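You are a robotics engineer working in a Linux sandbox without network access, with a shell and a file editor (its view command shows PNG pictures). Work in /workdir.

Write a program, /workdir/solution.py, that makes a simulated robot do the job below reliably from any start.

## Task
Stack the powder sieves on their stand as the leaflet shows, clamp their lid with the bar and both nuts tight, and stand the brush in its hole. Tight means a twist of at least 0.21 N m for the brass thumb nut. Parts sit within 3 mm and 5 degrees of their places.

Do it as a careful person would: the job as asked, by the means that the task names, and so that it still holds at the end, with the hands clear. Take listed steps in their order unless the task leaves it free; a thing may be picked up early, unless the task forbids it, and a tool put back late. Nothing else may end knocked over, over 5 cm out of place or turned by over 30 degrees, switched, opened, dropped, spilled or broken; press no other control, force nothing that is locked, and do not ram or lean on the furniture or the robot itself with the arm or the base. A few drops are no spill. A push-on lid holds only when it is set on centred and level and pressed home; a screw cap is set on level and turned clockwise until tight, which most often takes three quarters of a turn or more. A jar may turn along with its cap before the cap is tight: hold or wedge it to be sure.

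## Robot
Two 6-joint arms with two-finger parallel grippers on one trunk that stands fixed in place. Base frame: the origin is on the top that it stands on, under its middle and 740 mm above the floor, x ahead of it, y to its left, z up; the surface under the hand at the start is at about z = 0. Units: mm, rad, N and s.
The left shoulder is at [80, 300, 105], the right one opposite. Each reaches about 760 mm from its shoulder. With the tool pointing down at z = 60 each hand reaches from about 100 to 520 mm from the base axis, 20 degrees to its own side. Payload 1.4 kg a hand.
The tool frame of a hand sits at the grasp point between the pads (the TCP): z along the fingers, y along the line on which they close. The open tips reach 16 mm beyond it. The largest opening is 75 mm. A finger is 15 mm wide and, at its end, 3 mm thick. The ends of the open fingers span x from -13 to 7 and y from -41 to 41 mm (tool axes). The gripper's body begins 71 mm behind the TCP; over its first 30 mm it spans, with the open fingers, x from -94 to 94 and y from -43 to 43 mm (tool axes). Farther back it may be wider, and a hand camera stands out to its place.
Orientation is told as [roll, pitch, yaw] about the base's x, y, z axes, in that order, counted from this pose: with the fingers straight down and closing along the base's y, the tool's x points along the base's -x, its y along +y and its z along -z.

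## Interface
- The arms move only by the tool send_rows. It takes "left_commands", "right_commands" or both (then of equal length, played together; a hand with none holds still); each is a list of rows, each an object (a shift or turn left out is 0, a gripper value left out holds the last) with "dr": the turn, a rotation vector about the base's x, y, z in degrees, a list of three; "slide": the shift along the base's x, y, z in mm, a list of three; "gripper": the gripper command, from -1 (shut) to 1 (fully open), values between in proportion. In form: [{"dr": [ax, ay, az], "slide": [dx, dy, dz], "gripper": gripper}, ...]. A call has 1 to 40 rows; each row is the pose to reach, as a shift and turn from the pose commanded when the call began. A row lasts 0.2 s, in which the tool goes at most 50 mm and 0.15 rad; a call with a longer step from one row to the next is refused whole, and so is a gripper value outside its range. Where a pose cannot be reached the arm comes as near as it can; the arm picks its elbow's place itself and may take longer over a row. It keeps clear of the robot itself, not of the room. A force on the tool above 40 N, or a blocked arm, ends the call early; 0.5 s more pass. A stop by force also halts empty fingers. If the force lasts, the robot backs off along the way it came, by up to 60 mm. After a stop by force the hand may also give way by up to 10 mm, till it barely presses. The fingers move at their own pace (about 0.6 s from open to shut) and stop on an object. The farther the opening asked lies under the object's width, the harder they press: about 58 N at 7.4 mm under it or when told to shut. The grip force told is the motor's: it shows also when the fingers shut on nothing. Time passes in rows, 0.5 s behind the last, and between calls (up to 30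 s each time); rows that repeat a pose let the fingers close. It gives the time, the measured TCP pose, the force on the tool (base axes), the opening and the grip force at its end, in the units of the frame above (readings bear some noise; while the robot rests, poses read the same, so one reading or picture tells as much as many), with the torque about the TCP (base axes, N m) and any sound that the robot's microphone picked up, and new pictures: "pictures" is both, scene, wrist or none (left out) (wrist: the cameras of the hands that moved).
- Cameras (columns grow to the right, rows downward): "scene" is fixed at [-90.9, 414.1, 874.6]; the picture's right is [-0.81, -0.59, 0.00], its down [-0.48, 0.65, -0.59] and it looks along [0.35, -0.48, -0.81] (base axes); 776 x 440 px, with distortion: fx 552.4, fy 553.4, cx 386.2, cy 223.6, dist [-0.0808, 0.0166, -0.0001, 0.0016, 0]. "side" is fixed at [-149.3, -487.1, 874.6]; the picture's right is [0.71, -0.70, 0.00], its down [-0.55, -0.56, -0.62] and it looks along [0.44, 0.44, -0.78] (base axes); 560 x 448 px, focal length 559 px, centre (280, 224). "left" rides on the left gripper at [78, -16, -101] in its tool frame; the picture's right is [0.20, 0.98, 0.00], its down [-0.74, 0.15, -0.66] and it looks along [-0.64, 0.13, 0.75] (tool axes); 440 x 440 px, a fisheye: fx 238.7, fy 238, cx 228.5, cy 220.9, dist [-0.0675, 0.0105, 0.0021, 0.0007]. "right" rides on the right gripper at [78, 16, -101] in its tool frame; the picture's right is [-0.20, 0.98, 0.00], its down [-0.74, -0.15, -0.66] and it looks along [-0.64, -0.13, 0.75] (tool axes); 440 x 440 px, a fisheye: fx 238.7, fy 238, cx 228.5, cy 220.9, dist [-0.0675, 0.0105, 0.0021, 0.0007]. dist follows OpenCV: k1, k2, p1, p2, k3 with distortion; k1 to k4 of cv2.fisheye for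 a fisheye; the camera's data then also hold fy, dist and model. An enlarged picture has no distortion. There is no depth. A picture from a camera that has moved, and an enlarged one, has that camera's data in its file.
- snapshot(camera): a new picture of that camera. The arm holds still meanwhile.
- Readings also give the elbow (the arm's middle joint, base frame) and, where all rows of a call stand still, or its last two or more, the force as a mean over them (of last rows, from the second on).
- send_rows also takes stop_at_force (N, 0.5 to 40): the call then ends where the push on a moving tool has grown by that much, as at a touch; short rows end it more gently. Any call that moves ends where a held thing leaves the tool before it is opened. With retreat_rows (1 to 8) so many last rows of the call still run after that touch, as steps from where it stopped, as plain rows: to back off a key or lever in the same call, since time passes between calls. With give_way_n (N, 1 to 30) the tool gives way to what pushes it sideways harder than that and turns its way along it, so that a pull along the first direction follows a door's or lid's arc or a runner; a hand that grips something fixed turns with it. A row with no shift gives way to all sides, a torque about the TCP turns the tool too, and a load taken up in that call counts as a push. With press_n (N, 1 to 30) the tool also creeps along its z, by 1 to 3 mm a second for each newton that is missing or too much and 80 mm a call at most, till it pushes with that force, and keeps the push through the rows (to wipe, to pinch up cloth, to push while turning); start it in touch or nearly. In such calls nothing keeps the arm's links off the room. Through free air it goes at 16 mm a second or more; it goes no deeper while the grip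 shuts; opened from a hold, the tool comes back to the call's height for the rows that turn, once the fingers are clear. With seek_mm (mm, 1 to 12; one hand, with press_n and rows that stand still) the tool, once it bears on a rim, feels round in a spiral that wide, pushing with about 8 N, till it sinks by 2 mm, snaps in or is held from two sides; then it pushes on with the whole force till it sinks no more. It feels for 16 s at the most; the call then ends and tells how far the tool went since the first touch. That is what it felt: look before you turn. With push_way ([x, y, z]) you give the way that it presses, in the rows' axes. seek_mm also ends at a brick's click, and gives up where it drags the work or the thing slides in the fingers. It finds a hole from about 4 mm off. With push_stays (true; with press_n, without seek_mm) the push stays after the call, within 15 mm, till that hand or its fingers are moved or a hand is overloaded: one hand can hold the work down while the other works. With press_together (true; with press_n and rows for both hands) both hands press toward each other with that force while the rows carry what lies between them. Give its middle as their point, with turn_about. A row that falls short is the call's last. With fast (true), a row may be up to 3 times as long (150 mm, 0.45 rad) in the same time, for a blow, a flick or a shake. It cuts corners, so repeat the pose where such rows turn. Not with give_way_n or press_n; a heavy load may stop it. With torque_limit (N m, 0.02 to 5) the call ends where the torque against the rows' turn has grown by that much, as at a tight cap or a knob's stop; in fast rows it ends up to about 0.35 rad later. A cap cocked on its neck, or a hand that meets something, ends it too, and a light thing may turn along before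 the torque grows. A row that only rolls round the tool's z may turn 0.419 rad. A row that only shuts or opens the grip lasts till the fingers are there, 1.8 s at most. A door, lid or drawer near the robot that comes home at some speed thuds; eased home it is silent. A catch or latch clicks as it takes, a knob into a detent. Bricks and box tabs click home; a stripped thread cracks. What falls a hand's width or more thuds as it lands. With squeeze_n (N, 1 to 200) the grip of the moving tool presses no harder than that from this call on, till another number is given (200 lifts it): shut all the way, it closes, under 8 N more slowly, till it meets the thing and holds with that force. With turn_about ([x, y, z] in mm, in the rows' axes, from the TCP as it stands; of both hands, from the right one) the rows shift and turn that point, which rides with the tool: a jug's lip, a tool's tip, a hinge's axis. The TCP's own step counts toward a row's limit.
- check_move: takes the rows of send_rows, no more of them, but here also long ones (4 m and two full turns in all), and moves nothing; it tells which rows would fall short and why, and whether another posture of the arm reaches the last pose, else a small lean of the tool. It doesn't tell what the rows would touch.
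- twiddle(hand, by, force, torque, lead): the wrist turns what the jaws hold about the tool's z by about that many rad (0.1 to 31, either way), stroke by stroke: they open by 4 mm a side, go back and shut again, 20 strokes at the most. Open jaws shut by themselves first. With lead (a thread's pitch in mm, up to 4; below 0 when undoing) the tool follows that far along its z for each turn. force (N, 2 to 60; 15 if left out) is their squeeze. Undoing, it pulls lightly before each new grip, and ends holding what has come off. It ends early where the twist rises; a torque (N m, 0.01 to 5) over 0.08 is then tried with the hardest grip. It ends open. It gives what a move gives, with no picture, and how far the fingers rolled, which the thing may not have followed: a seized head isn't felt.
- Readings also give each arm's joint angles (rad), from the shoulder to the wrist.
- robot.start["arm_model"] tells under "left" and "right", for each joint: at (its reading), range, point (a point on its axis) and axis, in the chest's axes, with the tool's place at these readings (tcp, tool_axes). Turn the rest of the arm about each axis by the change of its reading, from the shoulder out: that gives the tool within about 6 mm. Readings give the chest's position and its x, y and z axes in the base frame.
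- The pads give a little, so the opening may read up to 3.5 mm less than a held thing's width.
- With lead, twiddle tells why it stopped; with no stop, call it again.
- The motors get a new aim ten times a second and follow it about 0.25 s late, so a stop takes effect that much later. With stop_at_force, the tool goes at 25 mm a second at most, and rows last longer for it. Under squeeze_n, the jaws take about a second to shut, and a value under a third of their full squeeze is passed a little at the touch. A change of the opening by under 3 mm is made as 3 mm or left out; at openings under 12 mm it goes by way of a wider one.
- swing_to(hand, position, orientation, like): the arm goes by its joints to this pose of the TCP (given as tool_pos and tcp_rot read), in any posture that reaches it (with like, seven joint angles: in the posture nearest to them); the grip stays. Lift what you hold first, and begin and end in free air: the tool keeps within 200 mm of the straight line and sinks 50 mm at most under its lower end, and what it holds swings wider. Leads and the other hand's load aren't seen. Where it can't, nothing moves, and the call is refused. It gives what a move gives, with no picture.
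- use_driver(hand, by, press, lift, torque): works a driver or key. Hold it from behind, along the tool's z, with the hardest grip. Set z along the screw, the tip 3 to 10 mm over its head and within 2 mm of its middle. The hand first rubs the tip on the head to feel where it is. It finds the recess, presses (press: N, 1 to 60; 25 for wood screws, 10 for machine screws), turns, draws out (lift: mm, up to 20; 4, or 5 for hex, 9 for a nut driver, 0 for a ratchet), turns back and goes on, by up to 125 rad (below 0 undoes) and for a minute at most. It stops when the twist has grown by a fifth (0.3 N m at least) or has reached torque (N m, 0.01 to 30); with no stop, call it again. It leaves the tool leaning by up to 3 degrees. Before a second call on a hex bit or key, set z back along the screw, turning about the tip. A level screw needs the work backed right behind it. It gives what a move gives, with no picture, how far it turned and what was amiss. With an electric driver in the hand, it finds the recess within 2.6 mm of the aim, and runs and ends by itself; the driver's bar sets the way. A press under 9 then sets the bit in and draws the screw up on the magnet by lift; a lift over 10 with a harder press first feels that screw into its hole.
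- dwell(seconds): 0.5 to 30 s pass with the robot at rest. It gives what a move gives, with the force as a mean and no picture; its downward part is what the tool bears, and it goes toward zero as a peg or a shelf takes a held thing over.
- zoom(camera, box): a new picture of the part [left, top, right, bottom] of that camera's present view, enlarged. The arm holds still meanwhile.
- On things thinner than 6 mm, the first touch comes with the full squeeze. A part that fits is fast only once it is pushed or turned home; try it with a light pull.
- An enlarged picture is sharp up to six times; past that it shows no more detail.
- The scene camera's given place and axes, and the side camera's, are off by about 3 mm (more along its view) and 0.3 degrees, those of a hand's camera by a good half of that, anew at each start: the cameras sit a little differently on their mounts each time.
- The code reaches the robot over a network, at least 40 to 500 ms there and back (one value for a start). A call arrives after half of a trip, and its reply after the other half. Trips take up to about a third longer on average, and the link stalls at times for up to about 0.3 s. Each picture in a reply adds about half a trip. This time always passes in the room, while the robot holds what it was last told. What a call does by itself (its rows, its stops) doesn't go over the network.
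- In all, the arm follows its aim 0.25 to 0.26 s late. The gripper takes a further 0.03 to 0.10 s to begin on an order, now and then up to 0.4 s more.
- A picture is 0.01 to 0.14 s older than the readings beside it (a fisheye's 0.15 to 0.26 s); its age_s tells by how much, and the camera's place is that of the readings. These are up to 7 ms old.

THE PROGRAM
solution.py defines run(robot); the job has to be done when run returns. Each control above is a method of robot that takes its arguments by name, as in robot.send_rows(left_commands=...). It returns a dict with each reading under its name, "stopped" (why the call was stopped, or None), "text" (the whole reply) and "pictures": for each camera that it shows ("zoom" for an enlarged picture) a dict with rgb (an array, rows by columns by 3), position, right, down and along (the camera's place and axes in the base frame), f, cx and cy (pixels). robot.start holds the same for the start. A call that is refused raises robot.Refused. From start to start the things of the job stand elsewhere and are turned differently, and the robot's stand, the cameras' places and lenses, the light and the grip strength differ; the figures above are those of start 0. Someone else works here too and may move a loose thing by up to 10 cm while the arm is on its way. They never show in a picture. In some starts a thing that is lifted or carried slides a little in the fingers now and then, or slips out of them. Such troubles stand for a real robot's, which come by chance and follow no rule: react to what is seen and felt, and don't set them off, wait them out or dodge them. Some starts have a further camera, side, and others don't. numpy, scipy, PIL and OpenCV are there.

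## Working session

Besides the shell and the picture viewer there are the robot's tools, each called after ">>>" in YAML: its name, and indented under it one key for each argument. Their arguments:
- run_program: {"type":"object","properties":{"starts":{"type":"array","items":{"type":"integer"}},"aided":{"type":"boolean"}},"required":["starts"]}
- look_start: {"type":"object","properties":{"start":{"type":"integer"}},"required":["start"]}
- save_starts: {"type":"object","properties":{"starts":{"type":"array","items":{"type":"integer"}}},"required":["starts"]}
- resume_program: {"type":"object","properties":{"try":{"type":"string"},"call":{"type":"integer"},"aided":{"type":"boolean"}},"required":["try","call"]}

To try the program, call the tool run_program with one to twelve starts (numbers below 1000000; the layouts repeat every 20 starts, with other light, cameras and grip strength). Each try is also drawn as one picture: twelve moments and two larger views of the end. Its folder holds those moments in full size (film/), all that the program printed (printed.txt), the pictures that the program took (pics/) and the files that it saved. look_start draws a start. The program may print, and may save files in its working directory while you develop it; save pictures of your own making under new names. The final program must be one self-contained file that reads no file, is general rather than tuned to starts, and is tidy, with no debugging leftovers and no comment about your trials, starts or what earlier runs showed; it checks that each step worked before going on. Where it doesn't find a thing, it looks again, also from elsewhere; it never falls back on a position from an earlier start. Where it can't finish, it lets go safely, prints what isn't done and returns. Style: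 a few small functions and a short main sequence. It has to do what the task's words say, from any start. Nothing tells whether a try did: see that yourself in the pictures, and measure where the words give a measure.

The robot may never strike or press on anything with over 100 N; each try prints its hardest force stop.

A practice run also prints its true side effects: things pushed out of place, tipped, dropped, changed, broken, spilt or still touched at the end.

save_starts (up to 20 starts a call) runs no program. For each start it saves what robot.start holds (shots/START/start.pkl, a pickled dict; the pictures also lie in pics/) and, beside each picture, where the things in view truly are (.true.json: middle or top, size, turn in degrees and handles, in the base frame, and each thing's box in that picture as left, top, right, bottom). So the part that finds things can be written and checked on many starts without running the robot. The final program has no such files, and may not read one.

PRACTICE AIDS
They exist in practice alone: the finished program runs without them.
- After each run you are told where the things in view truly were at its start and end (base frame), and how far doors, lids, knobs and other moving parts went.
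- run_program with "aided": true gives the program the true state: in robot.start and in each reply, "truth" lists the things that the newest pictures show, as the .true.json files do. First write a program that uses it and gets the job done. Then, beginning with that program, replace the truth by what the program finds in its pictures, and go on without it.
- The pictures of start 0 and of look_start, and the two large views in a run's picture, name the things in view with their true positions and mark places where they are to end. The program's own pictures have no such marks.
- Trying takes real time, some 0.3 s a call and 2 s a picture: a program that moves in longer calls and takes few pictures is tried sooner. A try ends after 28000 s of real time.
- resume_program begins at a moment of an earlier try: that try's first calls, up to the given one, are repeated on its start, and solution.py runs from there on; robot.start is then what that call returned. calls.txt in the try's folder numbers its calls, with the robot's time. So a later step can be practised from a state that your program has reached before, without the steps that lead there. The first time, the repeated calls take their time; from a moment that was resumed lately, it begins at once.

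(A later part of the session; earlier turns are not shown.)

View /workdir/runs/038_start108/film.png

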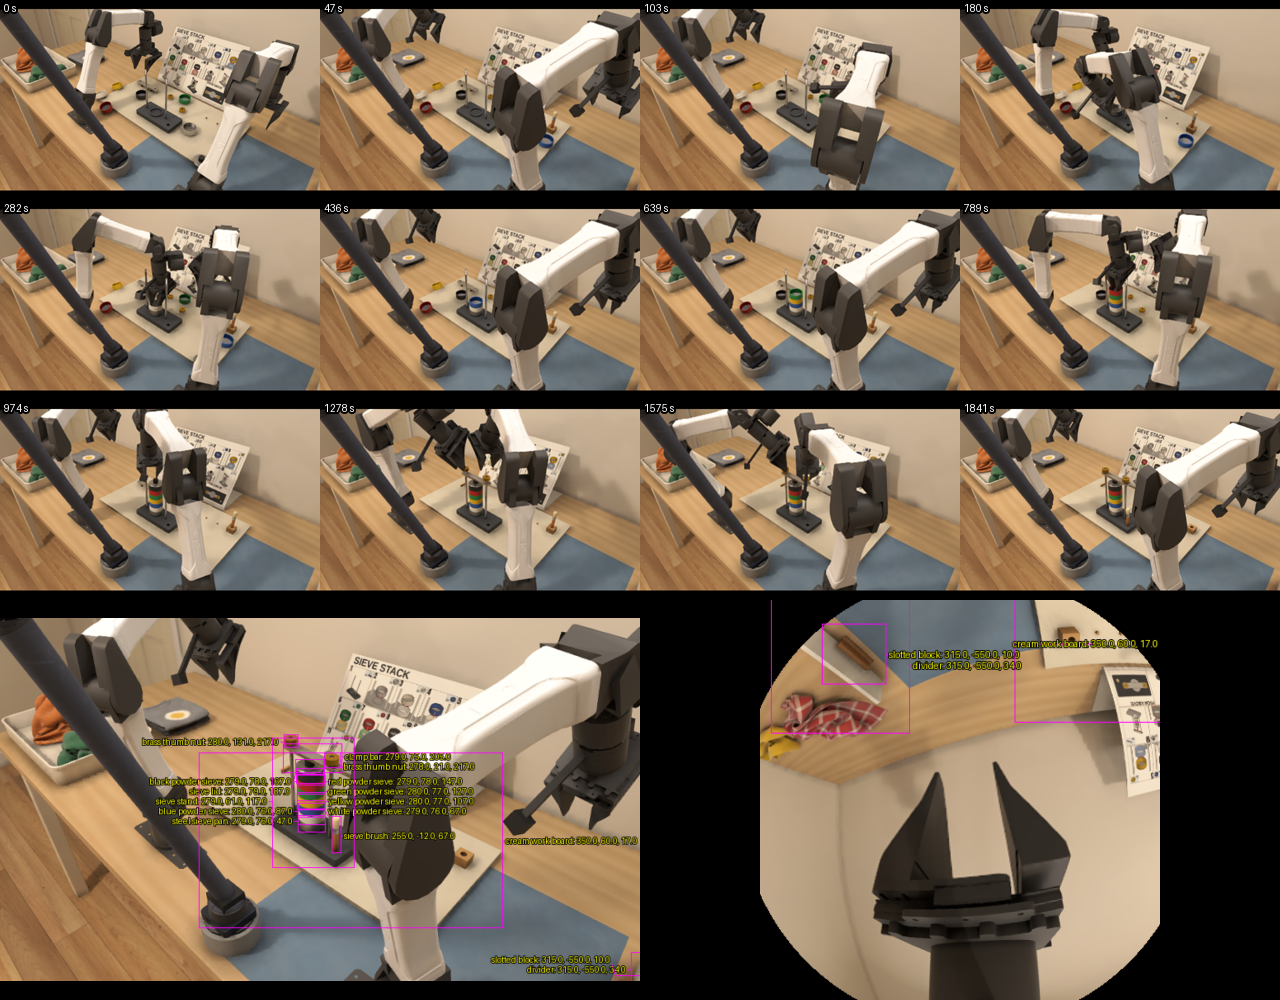

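```bash
cd /workdir; cat src/6_handling.py src/7_job.py
```

```text
# ---------------------------------------------------------------- taking and placing

Plan = namedtuple('Plan', 'arm grip lean start goal')
Approach = namedtuple('Approach', 'ease end way')
FROM_ABOVE = from_above(95, 70, 45, 22)


def grasp(grip, lean):
    """The tool's pose in the frame of a part that it holds."""
    return hand_pose(grip.spot, 0, lean) @ pose(-np.array(grip.point))


def along(T, way):
    """The poses that lie by these offsets beside T and up its own axis, or straight up if it has fallen."""
    up = Z if fallen(T) else T[:3, 2]
    return np.array([pose((x, y, 0) + z * up) @ T for x, y, z in way])


def grasps(part, T, onward):
    """The grips and leans that are worth trying on a part at T."""
    if onward or not fallen(T):
        return [(grip, lean) for grip in part.grips[:1 if onward else None] for lean in grip.leans]
    grip = FALLS[part.shape].grip
    return [(grip, side * tilt(T) + lean) for side in (-1, 1) for lean in grip.leans]


def least_tilt(grip, lean):
    """How near to upright a part that is held like this can be set down."""
    return min((lean - other for other in grip.leans), key=abs)


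def in_place(route, T):
    x, y, z = (T - route.goal)[:3, 3]
    return np.hypot(x, y) < 4.5 and -8 < z < 3 and tilt(T) < route.askew


def approaches(room, arm, hand, T, way, yaws, gap, skip=()):
    """The three turns of T that the hand gets to most easily, each with as much of the way as it needs."""
    turns = [T @ turn(Z, yaw) for yaw in yaws]
    poses = np.array([along(turned, [*way, (0, 0, 4)]) for turned in turns]) @ hand
    eases = room.ease(arm, poses, gap, skip=skip, others=arm.other.joints(arm.other.home())[0])[:, :-2]
    firsts = (np.minimum(eases, 16) + 0.3 * np.arange(len(way) - 1)).argmax(1)
    options = [Approach(ease[first], turned, way[first:]) for ease, turned, first in zip(eases, turns, firsts)]
    return sorted((option for option in options if option.ease > 7), key=lambda option: -option.ease)[:3]


def plan(room, name, T, onward):
    """An arm and grasp that suit the part at T, and if it is to go onward, its route too."""
    options, route = [], room.route(name)
    way = route.way if norm((T - route.goal)[:2, 3]) < 25 else FROM_ABOVE
    for arm, (grip, lean) in product(room.arms, grasps(PARTS[name], T, onward)):
        hand, gap = grasp(grip, lean), max(grip.free, grip.gaps[0] + 6)
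        goals = approaches(room, arm, hand, route.goal, route.way, route.yaws, gap, [name]) if onward else [None]
        for goal in goals[:1]:
            for start in approaches(room, arm, hand, T, way, grip.yaws, gap, [name]):
                eases = np.array([start.ease / 1.3, (goal or start).ease])
                merit = min(*eases, 14) + 0.05 * eases.sum() - 0.2 * abs(least_tilt(grip, lean))
                options.append((merit, Plan(arm, grip, lean, start, goal)))
    for _, option in sorted(options, key=lambda option: -option[0])[:12]:
        poses = along(option.start.end, [*option.start.way, (0, 0, 0)]) @ grasp(option.grip, option.lean)
        if option.arm.can_reach(*option.arm.joints(poses)[0]):
            return option


def free_spots(room, name):
    """Spots on the board with room for the part, the roomiest and the nearest to the robot's middle first."""
    spots = table_top(room, 35) + BOARD_TOP * Z
    space = np.min([shape.distance(apply(inv(T), spots + 10 * Z)) for shape, T in room.solids()], 0)
    merit = 3 * np.minimum(space, 70) - norm(spots - room.arms[0].base - 280 * X, axis=1)
    size = np.ptp(PARTS[name].shape.points, axis=0).max()
    fit = (space > max(42, 12 + size / 2)) & (BOARD.distance(spots - 99 * Z) < -32)
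    return spots[fit][np.argsort(-merit[fit])]


def see(arm, shape, T, slack, frame=None, hidden=()):
    """The pose of a shape that is expected near T, from an enlarged picture."""
    view = arm.look(apply(T, shape.points), 6 + 2 * max(slack)).without(*hidden)
    T, share = view.search(shape, T, slack, frame)
    if share < 0.6 * shape.sure:
        raise Trouble('a part is not where it was expected')
    return T


def see_load(arm):
    """Measure how the held part sits in the fingers."""
    part, T = PARTS[arm.load], arm.tool() @ arm.held
    if not arm.holds():
        raise Trouble('it has left the fingers')
    arm.held = inv(arm.tool()) @ see(arm, part.shape, T, (3, 1, 3, 0.02, *part.sway[1:]), T @ pose(arm.manner.spot))


def see_stand(room, arm):
    """Correct the arm's idea of where it is by a look at the stand."""
    loads = [apply(a.tool() @ a.held, PARTS[a.load].shape.points) for a in room.arms if a.load]
    seen = see(arm, stand_shape(*room.stack), room.stand, (6, 6, 6, 0.015, 0.015, 0.025), room.stand @ lift(120), loads)
    arm.drift = room.stand @ inv(seen) @ arm.drift


def close_in(room, name, arm, grip, lean, T, way):
    """Bring the open fingers to the part under the camera's eye; gives the part's pose."""
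    part, hand, seen = PARTS[name], grasp(grip, lean), T
    arm.open(grip.free)
    room.travel(arm, along(T, way)[0] @ hand)
    arm.manner = grip
    for k, slack in enumerate([8] + [3] * (len(way) - 1), 1):
        arm.advance(along(T, way[:k]) @ hand)
        seen = see(arm, part.shape, seen, (slack, slack, slack, *part.sway))
        T = seen @ moved(difference(inv(seen) @ T, pose()) * (0, 0, 0, 0, 0, grip.yaws is ROUND))
    arm.advance(along(T, way) @ hand, 0.7)
    if fallen(T):
        arm.feel_down(T @ hand)
    else:
        arm.settle(T @ hand, 1, 8)
    return T


def take(room, name, arm, grip, lean, start):
    close_in(room, name, arm, grip, lean, start.end, start.way)
    arm.grip(grip.hold)
    if not arm.holds():
        raise Trouble('the grip missed')
    del room.things[name]
    arm.load, arm.held, arm.lean = name, inv(grasp(grip, lean)), lean
    arm.back_out()
    see_load(arm)


def let_go(room, arm):
    room.things[arm.load], arm.load = arm.tool() @ arm.held, None
    arm.grip(arm.manner.free)
    arm.back_out()


def lay(room, arm, way):
    """Lower the held part along this way and let go if it gets to the end; one left tilted is looked for anew."""
    name = arm.load
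    room.travel(arm, arm.carrying(way[0]))
    see_load(arm)
    arm.trail = list(arm.carrying(way[:-1]))
    arm.feel_down(arm.carrying(lift(-6) @ way[-1]))
    if (arm.tool() @ arm.held - way[-1])[2, 3] > 7:
        return arm.back_out()
    let_go(room, arm)
    if tilt(way[-1]) > 1:
        room.miss(name)


def set_down(room, arm):
    """Lay the held part on the board, as upright as may be, and if possible where an arm can take it on to its goal."""
    name, grip, tried = arm.load, arm.manner, []
    rest = PARTS[name].shape.lying(least_tilt(grip, arm.lean))
    for choosy, spot in product((True, False), free_spots(room, name)[:20]):
        hand = arm.carrying(rest)
        for _, end, way in approaches(room, arm, hand, pose(spot), FROM_ABOVE, ROUND, grip.free, [name])[:1]:
            if all(norm(spot - other) > 80 for other in tried) and (not choosy or plan(room, name, end @ rest, True)):
                with suppress(NoWay):
                    lay(room, arm, along(end, [*way, (0, 0, 0)]) @ rest)
                    tried.append(spot)
            if not arm.load:
                return
    raise Trouble('there is no place to lay it down')


def watch(room, arm, point, others):
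    """Bring the other hand to where its camera sees the point from aside, clear of these tool poses."""
    eye, sight = arm.other, unit((point - (others[-1] @ arm.mount)[:3, 3])[:2])
    picks = CHANCE.uniform((-135, 15, -25, 0.25, -0.3, 190), (45, 55, 25, 0.55, 0.3, 390), (2000, 6))
    poses = np.array([hand_pose(point, yaw * eye.sign, lean) @ turn(X, roll)
                      @ pose(far * unit((x, y, -0.9)) - eye.mount[:3, 3]) for yaw, lean, roll, x, y, far in picks])
    rays = (poses @ eye.mount)[:, :3, 3] - point
    crosswise, steep = abs(unit(rays[:, :2]) @ (sight[1], -sight[0])), unit(rays)[:, 2]
    merit = 200 * crosswise - 0.25 * picks[:, 5] - 150 * abs(steep - 0.45)
    poses, eye.drift = poses[np.argsort(-merit)], pose()
    for some in np.split(poses, 5):
        for T in some[room.ease(eye, some[:, None], eye.gap, floor=40, others=arm.joints(others)[0])[:, 0] > 10][:4]:
            with suppress(NoWay):
                return room.travel(eye, T)
    raise Trouble('the other hand finds no place to look from')


def cross_check(room, arm, keys):
    """Measure where the held part is over the stand. Each camera is trusted across its line of sight alone."""
    see_load(arm)
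    for eye in (arm, arm.other):
        see_stand(room, eye)
    T = arm.tool() @ arm.held
    aside = see(arm.other, PARTS[arm.load].shape, T, (5, 5, 5, 0.02, 0.04, 0.03))
    rows, errors = list(np.diag(np.repeat([0.05, 5], 3))), [0] * 6
    for (eye, seen), key in product(((arm, T), (arm.other, aside)), keys):
        ray = unit(apply(T, key) - (eye.tool() @ eye.mount)[:3, 3])
        level = unit(np.cross(Z, ray))
        for across in (level, 0.3 * np.cross(ray, level)):
            rows.append([*across, *np.cross(T[:3, :3] @ key, across)])
            errors.append(across @ (apply(seen, key) - apply(T, key)))
    shift, spin = np.linalg.lstsq(rows, errors, rcond=None)[0].reshape(2, 3)
    fused = pose(T[:3, 3] + shift, rot(spin) @ T[:3, :3])
    arm.held = inv(arm.tool()) @ fused
    return fused


def line_up(room, arm, goal, route):
    """Bring the held part down to just over its goal, till both cameras agree that it is in line."""
    for height in (route.way[-1][2], *[route.hover] * 4):
        arm.settle(arm.carrying(goal @ lift(height)), 0.6, 6)
        miss = apply(inv(goal) @ cross_check(room, arm, route.keys), route.keys) - route.keys
        if height == route.hover and norm(miss[:, :2], axis=1).max() < 1.8:
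            return
    raise Trouble('it does not line up')


def lower(arm, goal, hover, radius):
    """Lower the held part to its goal, and rub it round where it meets an edge; tells whether it went down.

    It is aimed a little ahead, since a touch pushes the leaning hand back.
    """
    goal = goal @ pose(0.7 * X)
    arm.settle(arm.carrying(goal @ lift(hover)), 0.4, 6)
    for spiral in (np.linspace(0, 1, 24), ()):
        arm.glide(arm.carrying(goal @ lift(-1.5)), 2, stop_at_force=10)
        height = (arm.tool() @ arm.held - goal)[2, 3]
        if height < 3 or not len(spiral):
            return height < 3
        round_about = np.c_[radius * spiral[:, None] * bearings(1080 * spiral), height - 1.5 - 1.5 * spiral]
        arm.follow(arm.joints([arm.carrying(goal @ pose(place)) for place in round_about])[0])


def centre(room, arm, goal, route):
    """Shift the lowered part to the middle of its play; tells whether it is in place."""
    T = cross_check(room, arm, route.keys)
    for _ in range(3):
        if in_place(route, T) and norm((T - goal)[:2, 3]) > route.aside:
            arm.settle(arm.carrying(goal @ lift(-0.5)), 0.5, 4)
            T = cross_check(room, arm, route.keys)
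    return in_place(route, T)


def put(room, arm, goal, way):
    """Set the held part in its place on the stand, with the other hand's camera looking on."""
    name, part, route = arm.load, PARTS[arm.load], room.route(arm.load)
    room.travel(arm, arm.carrying(along(goal, way)[0]))
    watch(room, arm, goal[:3, 3] + route.hover * Z, arm.carrying(along(goal, [*way, (0, 0, 0)])))
    see_load(arm)
    for eye in room.arms:
        see_stand(room, eye)
        eye.learn()
    for k in range(len(way)):
        arm.advance(arm.carrying(along(goal, way[:k + 1])), 1.5)
    for radius in (2, 2, 3, 3.5):
        line_up(room, arm, goal, route)
        if lower(arm, goal, route.hover, radius) and centre(room, arm, goal, route):
            let_go(room, arm)
            room.things[name] = see(arm.other, part.shape, goal, (2, 2, 2, *part.sway))
            return
    raise Trouble('it does not go home')


# ---------------------------------------------------------------- tightening

LEAD, STROKE_LEAN = 1.25, 45
TIGHT = 0.42  # N m as read, of which the joints' friction makes up to 0.15


class Turner:
    """A hand at a nut. Its stroke runs clockwise from share 0 to 1, and it knows the nut's place from both ends."""

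    def __init__(self, room, arm, name):
        self.arm, self.hand = arm, grasp(BY_FLATS, STROKE_LEAN)
        goal, yaws, arm.drift = pose(room.route(name).goal[:3, 3]), np.arange(-90, 11, 5) * arm.sign, pose()
        yaws = yaws[arm.joints([goal @ turn(Z, yaw) @ self.hand for yaw in yaws])[1] > 0.07][:19]
        if len(yaws) < 4:
            raise Trouble('a nut is out of reach')
        self.yaws = np.array([yaws.max(), yaws.min()])
        nut = close_in(room, name, arm, BY_FLATS, STROKE_LEAN, goal @ turn(Z, yaws.mean()), from_above(35, 18))
        self.places = np.array([nut[:3, 3]] * 2)

    def share(self):
        T = self.arm.tool() @ inv(self.hand)
        return np.interp(-np.degrees(np.arctan2(T[1, 0], T[0, 0])), -self.yaws, (0, 1))

    def nut(self, share):
        weights = np.array([1 - share, share])
        return pose(weights @ self.places) @ turn(Z, weights @ self.yaws)

    def arc(self, share):
        """Poses to command for a swing round the nut."""
        shares = np.linspace(self.share(), share, 2 + int(4.5 * abs(share - self.share())))[1:]
        return self.arm.track(self.arm.joints([self.nut(k) @ self.hand for k in shares])[0])


def swing_open(turners, share):
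    """Open the fingers and bring the hands to this share of their strokes."""
    command({turner.arm: [turner.arm.aim] for turner in turners}, BY_FLATS.free)
    command({turner.arm: turner.arc(share) for turner in turners})
    for turner in turners:
        if norm((turner.nut(share) @ turner.hand - turner.arm.tool())[:3, 3]) > 2:
            turner.arm.settle(turner.nut(share) @ turner.hand, 1.5)


def stroke(turners, loose):
    """Grip both nuts, so that the stand stays, and turn the loose ones step by step; gives those still loose."""
    swing_open(turners, 0)
    command({turner.arm: [turner.arm.aim] for turner in turners}, 0)
    if not all(turner.arm.holds() for turner in turners):
        raise Trouble('the grip missed the nut')
    for share in np.linspace(0, 1, 7)[1:]:
        command({turner.arm: turner.arc(share) for turner in loose})
        for turner in loose:
            turner.places[:, 2] -= LEAD * np.ptp(turner.yaws) / 360 / 6
        loose = [turner for turner in loose if turner.arm.moment[2] < TIGHT]
        if not loose:
            break
    return loose


def tighten(room, _):
    """Run the nuts down together, so that the bar stays level, till one and the same stroke finds both tight."""
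    turners = loose = [Turner(room, arm, name) for arm, name in zip(room.arms, NUTS)]
    for end in (1, 0):
        swing_open(turners, end)
        for turner in turners:
            turner.places[end] = see(turner.arm, NUT, turner.nut(end), (2, 2, 2, 0.02, 0.02, 0.15))[:3, 3]
    for _ in range(34):
        turning = loose or turners
        loose = stroke(turners, turning)
        if turning == turners and not loose:
            break
    swing_open(turners, 0.5)
    return turning == turners and not loose and np.mean([turner.places for turner in turners], (0, 1))[2] < CLAMPED + 3


# ---------------------------------------------------------------- the job

def clear_hands(room):
    """Back out, lay down what is still held, and bring both hands out of the way."""
    for arm in room.arms:
        if arm.load and (not arm.holds() or in_place(room.route(arm.load), arm.tool() @ arm.held)):
            room.last_seen, arm.load = arm.tool()[:3, 3], None
        if arm.trail and not arm.load:
            arm.grip(arm.manner.free)
        arm.back_out()
    for arm in room.arms:
        if arm.load:
            room.park(arm.other)
            set_down(room, arm)
    room.park(*room.arms)


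def install(room, name):
    """Take a part a step nearer to its place; tells whether it is there."""
    find(room)
    room.park(*room.arms)
    T, route = room.things[name], room.route(name)
    if in_place(route, T):
        del room.things[name]
        room.loose.remove(name)
        room.stack += route.prisms
        return True
    choice = plan(room, name, T, True) or plan(room, name, T, False)
    if not choice:
        raise Trouble('it cannot be taken where it lies')
    take(room, name, *choice[:-1])
    if choice.goal:
        put(room, choice.arm, choice.goal.end, choice.goal.way)


def persist(room, step, name):
    """Repeat a step, each time from clear hands, till it tells that it is done."""
    doubt = False
    for _ in range(15):
        try:
            clear_hands(room)
            if doubt:
                doubt = check_stand(room)
            if step(room, name):
                return
        except (Trouble, room.robot.Refused) as trouble:
            print(f'{name}: {trouble}')
            doubt = not isinstance(trouble, NoWay)
            if doubt and name in room.things:
                room.miss(name)
    raise Trouble(f'{name}: given up')


def run(robot):
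    room = Room(robot)
    steps = [(install, name) for name in PARTS]
    steps.insert(-1, (tighten, 'tightening the nuts'))
    try:
        for arm in room.arms:
            calibrate(arm)
        while steps:
            persist(room, *steps[0])
            del steps[0]
    except Exception as trouble:
        print(f'{trouble}; not done:', ', '.join(name for _, name in steps))
        with suppress(Trouble, robot.Refused):
            clear_hands(room)
```

```bash
cd /workdir; cat src/1_geometry.py src/2_vision.py
```

```text
"""Stack the powder sieves, clamp their lid with the bar and both nuts, and stand the brush in its hole.

Places are given in the stand's frame: the origin lies on the table under the seat, y runs along the two
rods and z is up. Each arm learns its joint errors from its camera's views of the stand, and each grasp
and placement is measured with that camera just before it is made.
"""
from collections import ChainMap, namedtuple
from contextlib import suppress
from functools import lru_cache
from itertools import islice, permutations, product

import cv2
import numpy as np
from numpy.linalg import inv, norm
from scipy.optimize import least_squares, linear_sum_assignment
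from scipy.spatial import cKDTree
from scipy.spatial.transform import Rotation

X, Y, Z = np.eye(3)
CHANCE = np.random.default_rng(0)
DOWN = np.diag([-1.0, 1.0, -1.0])
BOARD_TOP, PLATE_TOP, ROD_TOP, RODS = 12.0, 32.0, 223.0, (55.0, -55.0)
SEAT, PITCH, THREAD_TOP, CLAMPED, BRUSH_HOLE = 34.0, 20.0, 215.0, 208.0, (-22.0, -88.0, 18.0)


class Trouble(Exception):
    """A step did not work out."""


class NoWay(Trouble):
    """A move cannot be made, and was not begun."""


# ---------------------------------------------------------------- geometry

def pose(place=(0, 0, 0), axes=np.eye(3)):
    T = np.eye(4)
    T[:3, :3], T[:3, 3] = axes, place
    return T


def rot(vector):
    return Rotation.from_rotvec(vector).as_matrix()


def rotvec(axes):
    return Rotation.from_matrix(np.reshape(axes, (-1, 3, 3))).as_rotvec().reshape(np.shape(axes)[:-1])


def turn(axis, degrees):
    return pose(axes=rot(np.asarray(axis, float) * np.radians(degrees)))


def moved(x):
    return pose(x[:3], rot(x[3:]))


def lift(height):
    return pose(Z * height)


def apply(T, points):
    return np.asarray(points, float) @ T[:3, :3].T + T[:3, 3]


def spread(poses, points):
    """The points as each of the poses places them."""
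    return points @ np.swapaxes(poses[..., :3, :3], -1, -2) + poses[..., None, :3, 3]


def unit(v):
    return v / np.maximum(norm(v, axis=-1, keepdims=True), 1e-9)


def difference(A, B):
    """The shift and turn that lead from pose B to pose A."""
    return np.concatenate([A[..., :3, 3] - B[..., :3, 3],
                           rotvec(A[..., :3, :3] @ np.swapaxes(B[..., :3, :3], -1, -2))], -1)


def tilt(T):
    return np.degrees(np.arccos(np.clip(T[2, 2], -1, 1)))


def fallen(T):
    return T[..., 2, 2] < 0.7


def hand_pose(place, yaw, lean):
    """A tool pose; with a positive lean the fingers point away from the camera's side."""
    return pose(place) @ turn(Z, yaw) @ turn(Y, -lean) @ pose(axes=DOWN)


def path(corners, step):
    """Evenly spaced points along a line through the corners, and its direction at each."""
    corners = np.array(corners, float)
    lengths = np.r_[0, np.cumsum(norm(np.diff(corners, axis=0), axis=1))]
    at = np.linspace(0, lengths[-1], 2 * max(len(corners) // 4 + 2, int(lengths[-1] / step)) + 1)
    points = np.stack([np.interp(at, lengths, c) for c in corners.T], 1)
    return points[1::2], unit(points[2::2] - points[:-2:2])


def bearings(degrees):
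    return np.c_[np.cos(np.radians(degrees)), np.sin(np.radians(degrees))]


class Prism(namedtuple('Prism', 'x y a b r foot top sides', defaults=[64])):
    """An upright solid whose outline is a rectangle with half sizes a and b and corners of radius r."""

    def rim(self, z):
        ways = bearings((np.arange(self.sides + 1) + 0.5) * 360 / self.sides)
        corners = self[:2] + np.sign(ways) * (self.a - self.r, self.b - self.r) + self.r * ways
        return np.c_[corners, [z] * len(ways)]

    def flanks(self, eye):
        """The two upright lines that bound it as seen from the eye."""
        if abs(eye[0] - self.x) < self.a + 5 and abs(eye[1] - self.y) < self.b + 5:
            return []
        foot, top = self.rim(self.foot), self.rim(self.top)
        aside = np.angle((foot - eye) @ (1, 1j, 0) / complex(self.x - eye[0], self.y - eye[1]))
        return [(foot[i], top[i]) for i in (aside.argmin(), aside.argmax())]

    def hides(self, points, eye):
        x, y, a, b, r, foot, top, sides = self
        faces = np.vstack([np.pad(bearings(np.arange(0, 180, 15)), ((0, 0), (0, 1))), Z])
        half = np.r_[abs(faces[:-1]) @ (a - r, b - r, 0) + r * np.cos(np.pi / sides), (top - foot) / 2] - 0.3
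        rates = (eye - points) @ faces.T + 1e-9
        middle, span = ((x, y, (foot + top) / 2) - points) @ faces.T / rates, half / abs(rates)
        return np.maximum((middle - span).max(1), 0) < np.minimum((middle + span).min(1), 1)

    def distance(self, points):
        def outside(u, v):
            return np.where((u > 0) & (v > 0), np.hypot(u, v), np.maximum(u, v))

        x, y, z = np.moveaxis(points, -1, 0)
        aside = outside(abs(x - self.x) - self.a + self.r, abs(y - self.y) - self.b + self.r) - self.r
        return outside(aside, np.maximum(self.foot - z, z - self.top))


def drum(r, foot, top, x=0, y=0, sides=64):
    return Prism(x, y, r, r, r, foot, top, sides)


def ring(r, z, x=0, y=0):
    return drum(r, z, z, x, y).rim(z)


class Shape:
    """Prisms and the lines that show on them. Blanks take up room and hide things, but are not looked for.

    Where the share `sure` of its outline is found in a picture, it is taken to be there. `bare` is how it
    looks when it has fallen, if more of it shows then.
    """

    def __init__(self, solids, lines=(), blanks=(), step=2.0, sure=0.5, bare=None):
        self.outlined, self.solids, self.step, self.sure = solids, [*solids, *blanks], step, sure
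        self.bare = bare or self
        rims = [solid.rim(z) for solid in solids for z in (solid.foot, solid.top)]
        self.lines = [path(corners, step) for corners in [*rims, *lines]]
        self.points = np.vstack([points for points, _ in self.lines])

    def footing(self, T):
        """The spot under its middle on which it rests at this pose."""
        hull = apply(T, np.vstack([solid.rim(z)[1:] for solid in self.solids for z in (solid.foot, solid.top)]))
        return np.r_[(hull.min(0) + hull.max(0))[:2] / 2, hull[:, 2].min()]

    def lying(self, degrees):
        """Its pose when it is tipped over by so much and rests on the origin."""
        return pose(-self.footing(turn(Y, degrees))) @ turn(Y, degrees)

    def edges(self, eye):
        """Points and directions of the edges that show from the eye; its sole shows from below alone."""
        flanks = [path(ends, self.step) for solid in self.outlined for ends in solid.flanks(eye)]
        points, ways = map(np.vstack, zip(*self.lines, *flanks))
        seen = ~np.any([solid.hides(points, eye) for solid in self.solids] + [(points[:, 2] <= 0) & (eye[2] > 0)], 0)
        return points[seen], ways[seen]

    @lru_cache(None)
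    def aspect(self, *direction):
        """Some of the edges that show from afar in this direction."""
        points, ways = self.edges(300 * unit(np.array(direction)))
        return points[::1 + len(points) // 50], ways[::1 + len(points) // 50]

    def distance(self, points):
        return np.min([solid.distance(points) for solid in self.solids], 0)


@lru_cache
def stand_shape(*load):
    """The stand with these prisms on it."""
    rods = [drum(3.9, PLATE_TOP, ROD_TOP - 1.1, y=y) for y in RODS]
    lines = [ring(r, z, y=y) for y in RODS for r, z in ((3.9, 201), (2.8, ROD_TOP))]
    lines += [ring(6.3, PLATE_TOP, *BRUSH_HOLE[:2]), ring(28, PLATE_TOP)]
    lines += [] if load else [ring(28, 39.5), ring(25, 39.5)]
    return Shape([PLATE, *rods], lines, [drum(28, PLATE_TOP, 39.5), *load])


BOARD, PLATE = Prism(70, -15, 160, 315, 0, -999, BOARD_TOP), Prism(0, -15, 45, 95, 5, BOARD_TOP, PLATE_TOP)
SIEVE = Shape([drum(28, 6, 26)], [ring(25, 26), ring(23.5, 0)], [drum(23.5, 0, 6)], sure=0.6)
LID = Shape([drum(27.9, 5.8, 8.8), drum(9.9, 9.8, 24.9)], [ring(27, 10), ring(23.5, 0)],
            [drum(23.5, 0, 6), drum(26.8, 6, 10)], sure=0.52)
NUT = Shape([drum(14, 5, 16, sides=12), drum(8, 0.1, 5.5, sides=12)], [ring(4.2, 16), ring(4.2, 0)], step=1, sure=0.55)
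BAR = Shape([Prism(0, 0, 70, 12, 5, 0.4, 7.9)], [ring(4.9, 7.9, x) for x in RODS] * 3, step=1.5, sure=0.66)
FERRULE, BRISTLES = drum(6.4, 61, 73), [drum(6.1, 73, 97), drum(7.6, 83, 93)]
BARE_BRUSH = Shape([drum(5.8, 2, 61), FERRULE], [ring(6.1, 97), *[ring(4, 0.1), ring(6.4, 61), ring(6.4, 73)] * 2],
                   BRISTLES, step=1.5)
BRUSH = Shape([drum(5.9, 24, 61), FERRULE], [ring(6.1, 97)], [drum(5.9, 0, 24), *BRISTLES], step=1.5, bare=BARE_BRUSH)
FINGERS = Shape([], [np.array(ends) * (1, k, 1) for k in (-1, 1) for ends in (
    [(-8.8, 37.5, 12), (-37.3, 37.5, -28)], [(-3, 37.5, 14.8), (5, 37.5, 14.8)],
    [(7, 40.3, 12), (7, 42.25, -4)], [(7, 43.55, -10), (7, 57.6, -45)])], step=1)

# How a part is taken: a spot on it and where that lies in the tool's frame, the openings for letting go and
# holding, the openings that tell of a hold, and the tool's leans and yaws against the part.
Grip = namedtuple('Grip', 'spot point free hold gaps leans yaws')
ROUND = range(-180, 180, 15)
FROM_WITHIN = Grip((0, 0, 26), (-3, 0, 1.5), 24, 46, (30, 42), (5, 12, 20, 28, 35), ROUND)
BY_WALL = [Grip((0, y, 26), (-4, 0, 6), 28, 0, (1.5, 13), (-30, -15, 0, 20, 40), ROUND) for y in (-26, 26)]
BY_KNOB = Grip((0, 0, 21), (0, 0, 10), 42, 0, (15, 23), (-30, -20, 5, 15, 25, 30, 35, 40, 45), ROUND)
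BY_FLATS = Grip((0, 0, 13), (0, 0, 10), 46, 0, (23, 30), (-25, 5, 25, 30, 35, 40), ROUND)
BY_SIDES = Grip((0, 0, 8.5), (0, 0, 10), 46, 0, (19, 27), (20, 35, 40, 45), (0, 180))
BY_HANDLE = Grip((0, 0, 46), (-1, 0, 11), 36, 0, (7, 17), (45, 50, 55), ROUND)

# How a dropped part comes to rest: its tilts, each with the number of bearings to try, and the grip that turns
# it back, whose leans count from the vertical.
Fall = namedtuple('Fall', 'tilts grip')
TIPPING = (-35, -15, 0, 20, 45)
ACROSS = Grip((0, 0, 9), (0, 0, 7), 75, 0, (50, 60), TIPPING, ROUND)
FALLS = {SIEVE: Fall({20: 9, 40: 16, 90: 24, 180: 1}, ACROSS),
         LID: Fall({25: 10, 140: 20, 180: 1}, ACROSS),
         BAR: Fall({}, BY_SIDES),
         NUT: Fall({90: 24, 180: 1}, BY_FLATS._replace(spot=(0, 0, 7), point=(0, 0, 11), leans=TIPPING)),
         BRUSH: Fall({90: 48}, BY_HANDLE._replace(point=(0, 0, 12), leans=(10,)))}

# How a part goes to its goal: the offsets that it passes, the height from which it is lowered, the tool's
# yaws there, the points that have to line up, the prisms that stand for it afterwards, and the tilt and
# offset that may stay.
Route = namedtuple('Route', 'goal way hover yaws keys prisms askew aside', defaults=[8, 5])
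FRONT, MIDDLE = range(-60, 61, 15), [(0, 0, 0)]


def from_above(*heights):
    return [(0, 0, z) for z in heights]


def onto_stack(level, *prisms):
    way = [(x, 0, 22) for x in (-135, -110, -85, -60, -30, 0)]
    return Route(lift(SEAT + PITCH * level), way, 9, FRONT, MIDDLE, prisms, askew=4, aside=1.2)


# A part: its shape, how far its turns are in doubt, a patch on it (x points to the eye) and that patch's colour
# against the board's, its grips (the first is for the route) and its route. They stand in the leaflet's order.
Part = namedtuple('Part', 'shape sway patch colour grips route')
WALLS = {'pan': (0.37, 0.38, 0.41), 'white': (0.68, 0.69, 0.71), 'blue': (0.05, 0.16, 0.39),
         'yellow': (0.6, 0.45, 0.01), 'green': (0.05, 0.28, 0.12), 'red': (0.38, 0.05, 0.03),
         'black': (0.04, 0.04, 0.04)}
NUTS = ('left nut', 'right nut')
PARTS = {name: Part(SIEVE, (0.06, 0.06, 0.01), ring(25, 21)[20:44], WALLS[name], [FROM_WITHIN, *BY_WALL],
                    onto_stack(k, drum(28, 40 + PITCH * k, 60 + PITCH * k))) for k, name in enumerate(WALLS)}
PARTS['lid'] = Part(LID, (0.06, 0.06, 0.01), ring(6, 25), (0.29, 0.3, 0.33), [BY_KNOB], onto_stack(
    len(WALLS), drum(28, 180, 184), drum(10, 184, 200)))
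PARTS['bar'] = Part(BAR, (0.01, 0.04, 0.05), ring(8, 8), (0.73, 0.74, 0.77), [BY_SIDES], Route(
    lift(200), from_above(70, 42, 33), 27, (-90, 90), [(x, 0, 0) for x in RODS], [Prism(0, 0, 12, 70, 5, 200, 208)]))
PARTS |= {name: Part(NUT, (0.05, 0.05, 0.15), ring(9, 16), (0.72, 0.55, 0.17), [BY_FLATS], Route(
    pose((0, y, THREAD_TOP)), from_above(60, 40, 18), 11, ROUND, MIDDLE, [drum(14, 210, 231, y=y)]))
    for name, y in zip(NUTS, RODS)}
HANDLE = path([(5.9, 0, 30), (5.9, 0, 58)], 2)[0]
PARTS['brush'] = Part(BRUSH, (0.04, 0.04, 0.01), HANDLE, (0.54, 0.36, 0.21), [BY_HANDLE], Route(
    pose(BRUSH_HOLE), from_above(76, 51, 25), 18, ROUND, from_above(0, 70), [drum(8.5, 18, 115, *BRUSH_HOLE[:2])]))


# ---------------------------------------------------------------- seeing

class View:
    """A hand camera's picture together with the camera's pose."""

    def __init__(self, picture, camera):
        self.lens, self.camera, self.eye = picture, camera, camera[:3, 3]
        self.image = cv2.GaussianBlur(picture['rgb'].astype(np.float32), (0, 0), 0.7)
        self.directions, self.depth = None, np.pad(np.full(np.subtract(self.image.shape[:2], 8), 1e4, np.float32), 4)
        if picture.get('model') == 'fisheye':
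            rows, columns = np.indices(self.depth.shape)
            self.depth[np.hypot(columns - picture['cx'], rows - picture['cy']) > picture['f'] * 0.98] = 0

    def without(self, *clouds):
        """Leave out what lies behind these clouds of points."""
        for cloud in clouds:
            hull = cv2.convexHull(np.int32(np.clip(self.project(cloud), -3e4, 3e4)))
            cover = cv2.fillConvexPoly(np.full_like(self.depth, 1e4), hull, norm(cloud - self.eye, axis=1).min())
            self.depth = np.minimum(self.depth, cover)
        return self

    def project(self, points):
        x, y, z = np.moveaxis((np.asarray(points, float) - self.eye) @ self.camera[:3, :3], -1, 0)
        if self.lens.get('model') == 'fisheye':
            r = np.maximum(np.hypot(x, y), 1e-9)
            angle = np.arctan2(r, z)
            gain = angle * np.polyval([*self.lens['dist'][::-1], 1], angle ** 2) / r
        else:
            gain = 1 / np.maximum(z, 1e-3)
        return np.stack([self.lens['cx'] + self.lens['f'] * gain * x,
                         self.lens['cy'] + self.lens.get('fy', self.lens['f']) * gain * y], -1) - 0.5

    def shows(self, points):
        pixels = np.clip(self.project(points).round(), 0, np.subtract(self.depth.shape[::-1], 1)).astype(int)
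        return self.depth[pixels[..., 1], pixels[..., 0]] > norm(points - self.eye, axis=-1)

    def facing(self, T):
        """The cosine of the angle between the z axis of T and the way to the eye."""
        return (unit(self.eye - T[..., :3, 3]) * T[..., :3, 2]).sum(-1)

    def plain(self, shape, T):
        """Whether a part at T shows well enough to be told: most of it, and a flat one not edge-on."""
        points = spread(T, shape.points[::len(shape.points) // 12])
        return (self.shows(points).mean(-1) > 0.75) & ((abs(self.facing(T)) > 0.3) | (shape is BRUSH))

    def sample(self, pixels, image=None):
        return cv2.remap(self.image if image is None else image, np.float32(pixels), None, cv2.INTER_LINEAR,
                         borderMode=cv2.BORDER_REPLICATE)

    def outline(self, shape, T):
        """The shape's visible edge points, with their pixels, normals and weights in the picture."""
        points, ways = (shape.bare if fallen(T) else shape).edges(apply(inv(T), self.eye))
        points, ways = apply(T, points), ways @ T[:3, :3].T
        pixels = self.project(points)
        seen, along = self.shows(points), unit(self.project(points + 0.2 * ways) - pixels)
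        weights = norm(np.cross(ways, unit(points - self.eye)), axis=1)[seen]
        return points[seen], pixels[seen], along[seen, ::-1] * (1, -1), weights / max(weights.sum(), 1)

    def edges_near(self, pixels, normals, reach):
        """Offsets and strengths of the picture's edges along each normal."""
        steps = np.arange(-reach - 2, reach + 3)
        track = pixels[:, None] + steps[:, None] * normals[:, None]
        aside = 1.5 * normals[:, None, ::-1] * (1, -1)
        left, right = self.sample(track + aside), self.sample(track - aside)
        colour = (left + right + self.sample(track)) / 3
        slope = norm(colour[:, 2:] - colour[:, :-2], axis=2) / 2
        before, here, after = slope[:, :-2], slope[:, 1:-1], slope[:, 2:]
        straight = norm(left - right, axis=2)[:, 2:-2] < 1.5 * here
        peak = (here >= before) & (here > after) & (here > 1.2) & straight
        offsets = steps[2:-2] + peak * 0.5 * (before - after) / np.minimum(before - 2 * here + after, -1e-9)
        return offsets, peak * here / (here + 1 + 0.015 * colour[:, 2:-2].mean(2))

    def fit(self, shape, T, slack, frame=None, start=None, reaches=(12, 8, 5, 3, 2, 2)):
        """Move the shape onto the picture's edges; gives its pose and the share of its outline that is found.

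        The slack tells how far it is likely to be shifted along, and turned about, the axes of the frame.
        """
        frame, prior = T if frame is None else frame, np.array(slack, float) ** -2
        rest = inv(frame) @ T
        x = np.zeros(6) if start is None else difference(inv(frame) @ start @ inv(rest), pose())
        for reach in reaches:
            points, pixels, normals, weights = self.outline(shape, frame @ moved(x) @ rest)
            if len(points) < 20:
                return T, 0.0
            offsets, strengths = self.edges_near(pixels, normals, reach)
            shift = np.stack([((self.project(points + 0.1 * a) - pixels) * normals).sum(1) * 10
                              for a in frame[:3, :3].T], 1)
            J, step = np.c_[shift, np.cross(apply(inv(frame), points) - x[:3], shift)], np.zeros(6)
            rows = np.arange(len(points))
            for width in reach * np.array([0.6, 0.45, 0.35, 0.3]):
                match = strengths * np.exp(-0.5 * ((offsets - (J @ step)[:, None]) / width) ** 2)
                best = match.argmax(1)
                weighed = 60 * J.T * weights * match[rows, best] / width ** 2
                step = np.linalg.solve(weighed @ J + np.diag(prior), weighed @ offsets[rows, best] - prior * x)
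            x = x + step
        found = (strengths * np.exp(-0.5 * (offsets - (J @ step)[:, None]) ** 2)).max(1) @ weights
        return frame @ moved(x) @ rest, found - 0.004 * prior @ x ** 2

    def edge_field(self):
        """The edges' doubled direction at each pixel, of length 1 where they are clear."""
        if self.directions is None:
            field = ((cv2.Sobel(self.image, -1, 1, 0) + 1j * cv2.Sobel(self.image, -1, 0, 1)) ** 2).sum(2)
            field *= (self.depth > 90) / (abs(field) + (8 + 0.12 * self.image.mean(2)) ** 2)
            self.directions = cv2.GaussianBlur(np.float32(np.dstack([field.real, field.imag])), (0, 0), 1.5)
        return self.directions

    def scan(self, shape, poses):
        """How well the worst half of the shape's outline matches the picture at each of these poses."""
        eyes = np.round(4 * unit(np.einsum('nij,ni->nj', poses[:, :3, :3], self.eye - poses[:, :3, 3])))
        kinds, scores = np.c_[eyes, fallen(poses)] @ 16 ** np.arange(4), np.zeros(len(poses))
        for kind, first in zip(*np.unique(kinds, return_index=True)):
            model, axes = (shape.bare, [X, Y, Z]) if fallen(poses[first]) else (shape, [X, Y])
            points, ways = model.aspect(*eyes[first])
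            pixels, ahead = (self.project(spread(poses[kinds == kind], p)) for p in (points, points + ways))
            match = (self.sample(pixels, self.edge_field()) @ (1, -1j) * (unit(ahead - pixels) @ (1j, -1)) ** 2).real
            halves = (points - points.mean(0)) @ np.vstack([axes, np.negative(axes)]).T > 0
            scores[kinds == kind] = (match @ halves / np.maximum(halves.sum(0), 1)).min(1)
        return scores * self.plain(shape, poses)

    def slide(self, shape, T, reach):
        """Swing the shape about the eye, by so many millimetres at most, to where its outline matches best."""
        points, pixels, normals, weights = self.outline(shape, T)
        if len(points) < 20:
            return T
        middle = points.mean(0)
        reach = min(80, int(reach * self.lens['f'] / norm(middle - self.eye)))
        field = np.pad(self.edge_field(), ((reach, reach), (reach, reach), (0, 0)))
        doubled = np.float32(np.c_[normals[:, 0] ** 2 - normals[:, 1] ** 2, 2 * normals.prod(1)] * weights[:, None])
        every = 1 + len(points) // 150
        score = sum(field[y:y + 2 * reach + 1, x:x + 2 * reach + 1] @ way
                    for (x, y), way in zip(pixels[::every].round().astype(int), doubled[::every]))
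        shift = np.array(np.unravel_index(score.argmax(), score.shape))[::-1] - reach
        across = np.linalg.svd([middle - self.eye])[2][1:]
        aside = np.linalg.solve((self.project(middle + across) - self.project(middle)).T, shift) @ across
        swing = rot(np.cross(unit(middle - self.eye), aside) / norm(middle - self.eye))
        return pose(self.eye - swing @ self.eye, swing) @ T

    def search(self, shape, T, slack, frame=None, tries=8):
        """The best of several fits that start from different poses within the slack."""
        frame = T if frame is None else frame
        best = self.fit(shape, T, slack, frame)
        for x in np.vstack([np.zeros(6), CHANCE.normal(0, 0.8, (tries, 6)) * slack]):
            start = self.slide(shape, frame @ moved(x) @ inv(frame) @ T, 2 * max(slack))
            best = max(best, self.fit(shape, T, slack, frame, start), key=lambda found: found[1])
            if best[1] > 0.75:
                break
        return best

    def tint(self, part, T, white):
        """The colour of the part's patch against the given white."""
        x, y, z = apply(inv(T), self.eye)
        pixels = self.project(apply(T @ turn(Z, np.degrees(np.arctan2(y, x)) + 180 * (z < 60)), part.patch))
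        return np.percentile(self.sample(pixels[None])[0], 35, axis=0) / white

    def mesh(self, T):
        """How patterned the floor of a sieve at T is: above 0 for a mesh, below 0 for sheet metal."""
        eye, floor = apply(inv(T), self.eye), np.vstack([ring(r, 7) for r in (5, 12, 19)])
        floor = apply(T, floor[norm((floor + (eye - floor) * 19 / (eye[2] - 7))[:, :2], axis=1) < 22])
        if len(floor) < 20 or self.shows(floor).mean() < 0.7:
            return 0
        grey, scale = np.float32(self.lens['rgb'].mean(2)), self.lens['f'] / norm(eye)
        fine, coarse = (cv2.GaussianBlur(grey, (0, 0), size * scale) for size in (0.1, 0.7))
        grain = cv2.GaussianBlur(abs(fine - coarse) / (coarse + 10), (0, 0), scale)
        return np.log(np.median(self.sample(self.project(floor)[None], grain)) / 0.022 + 0.01)
```

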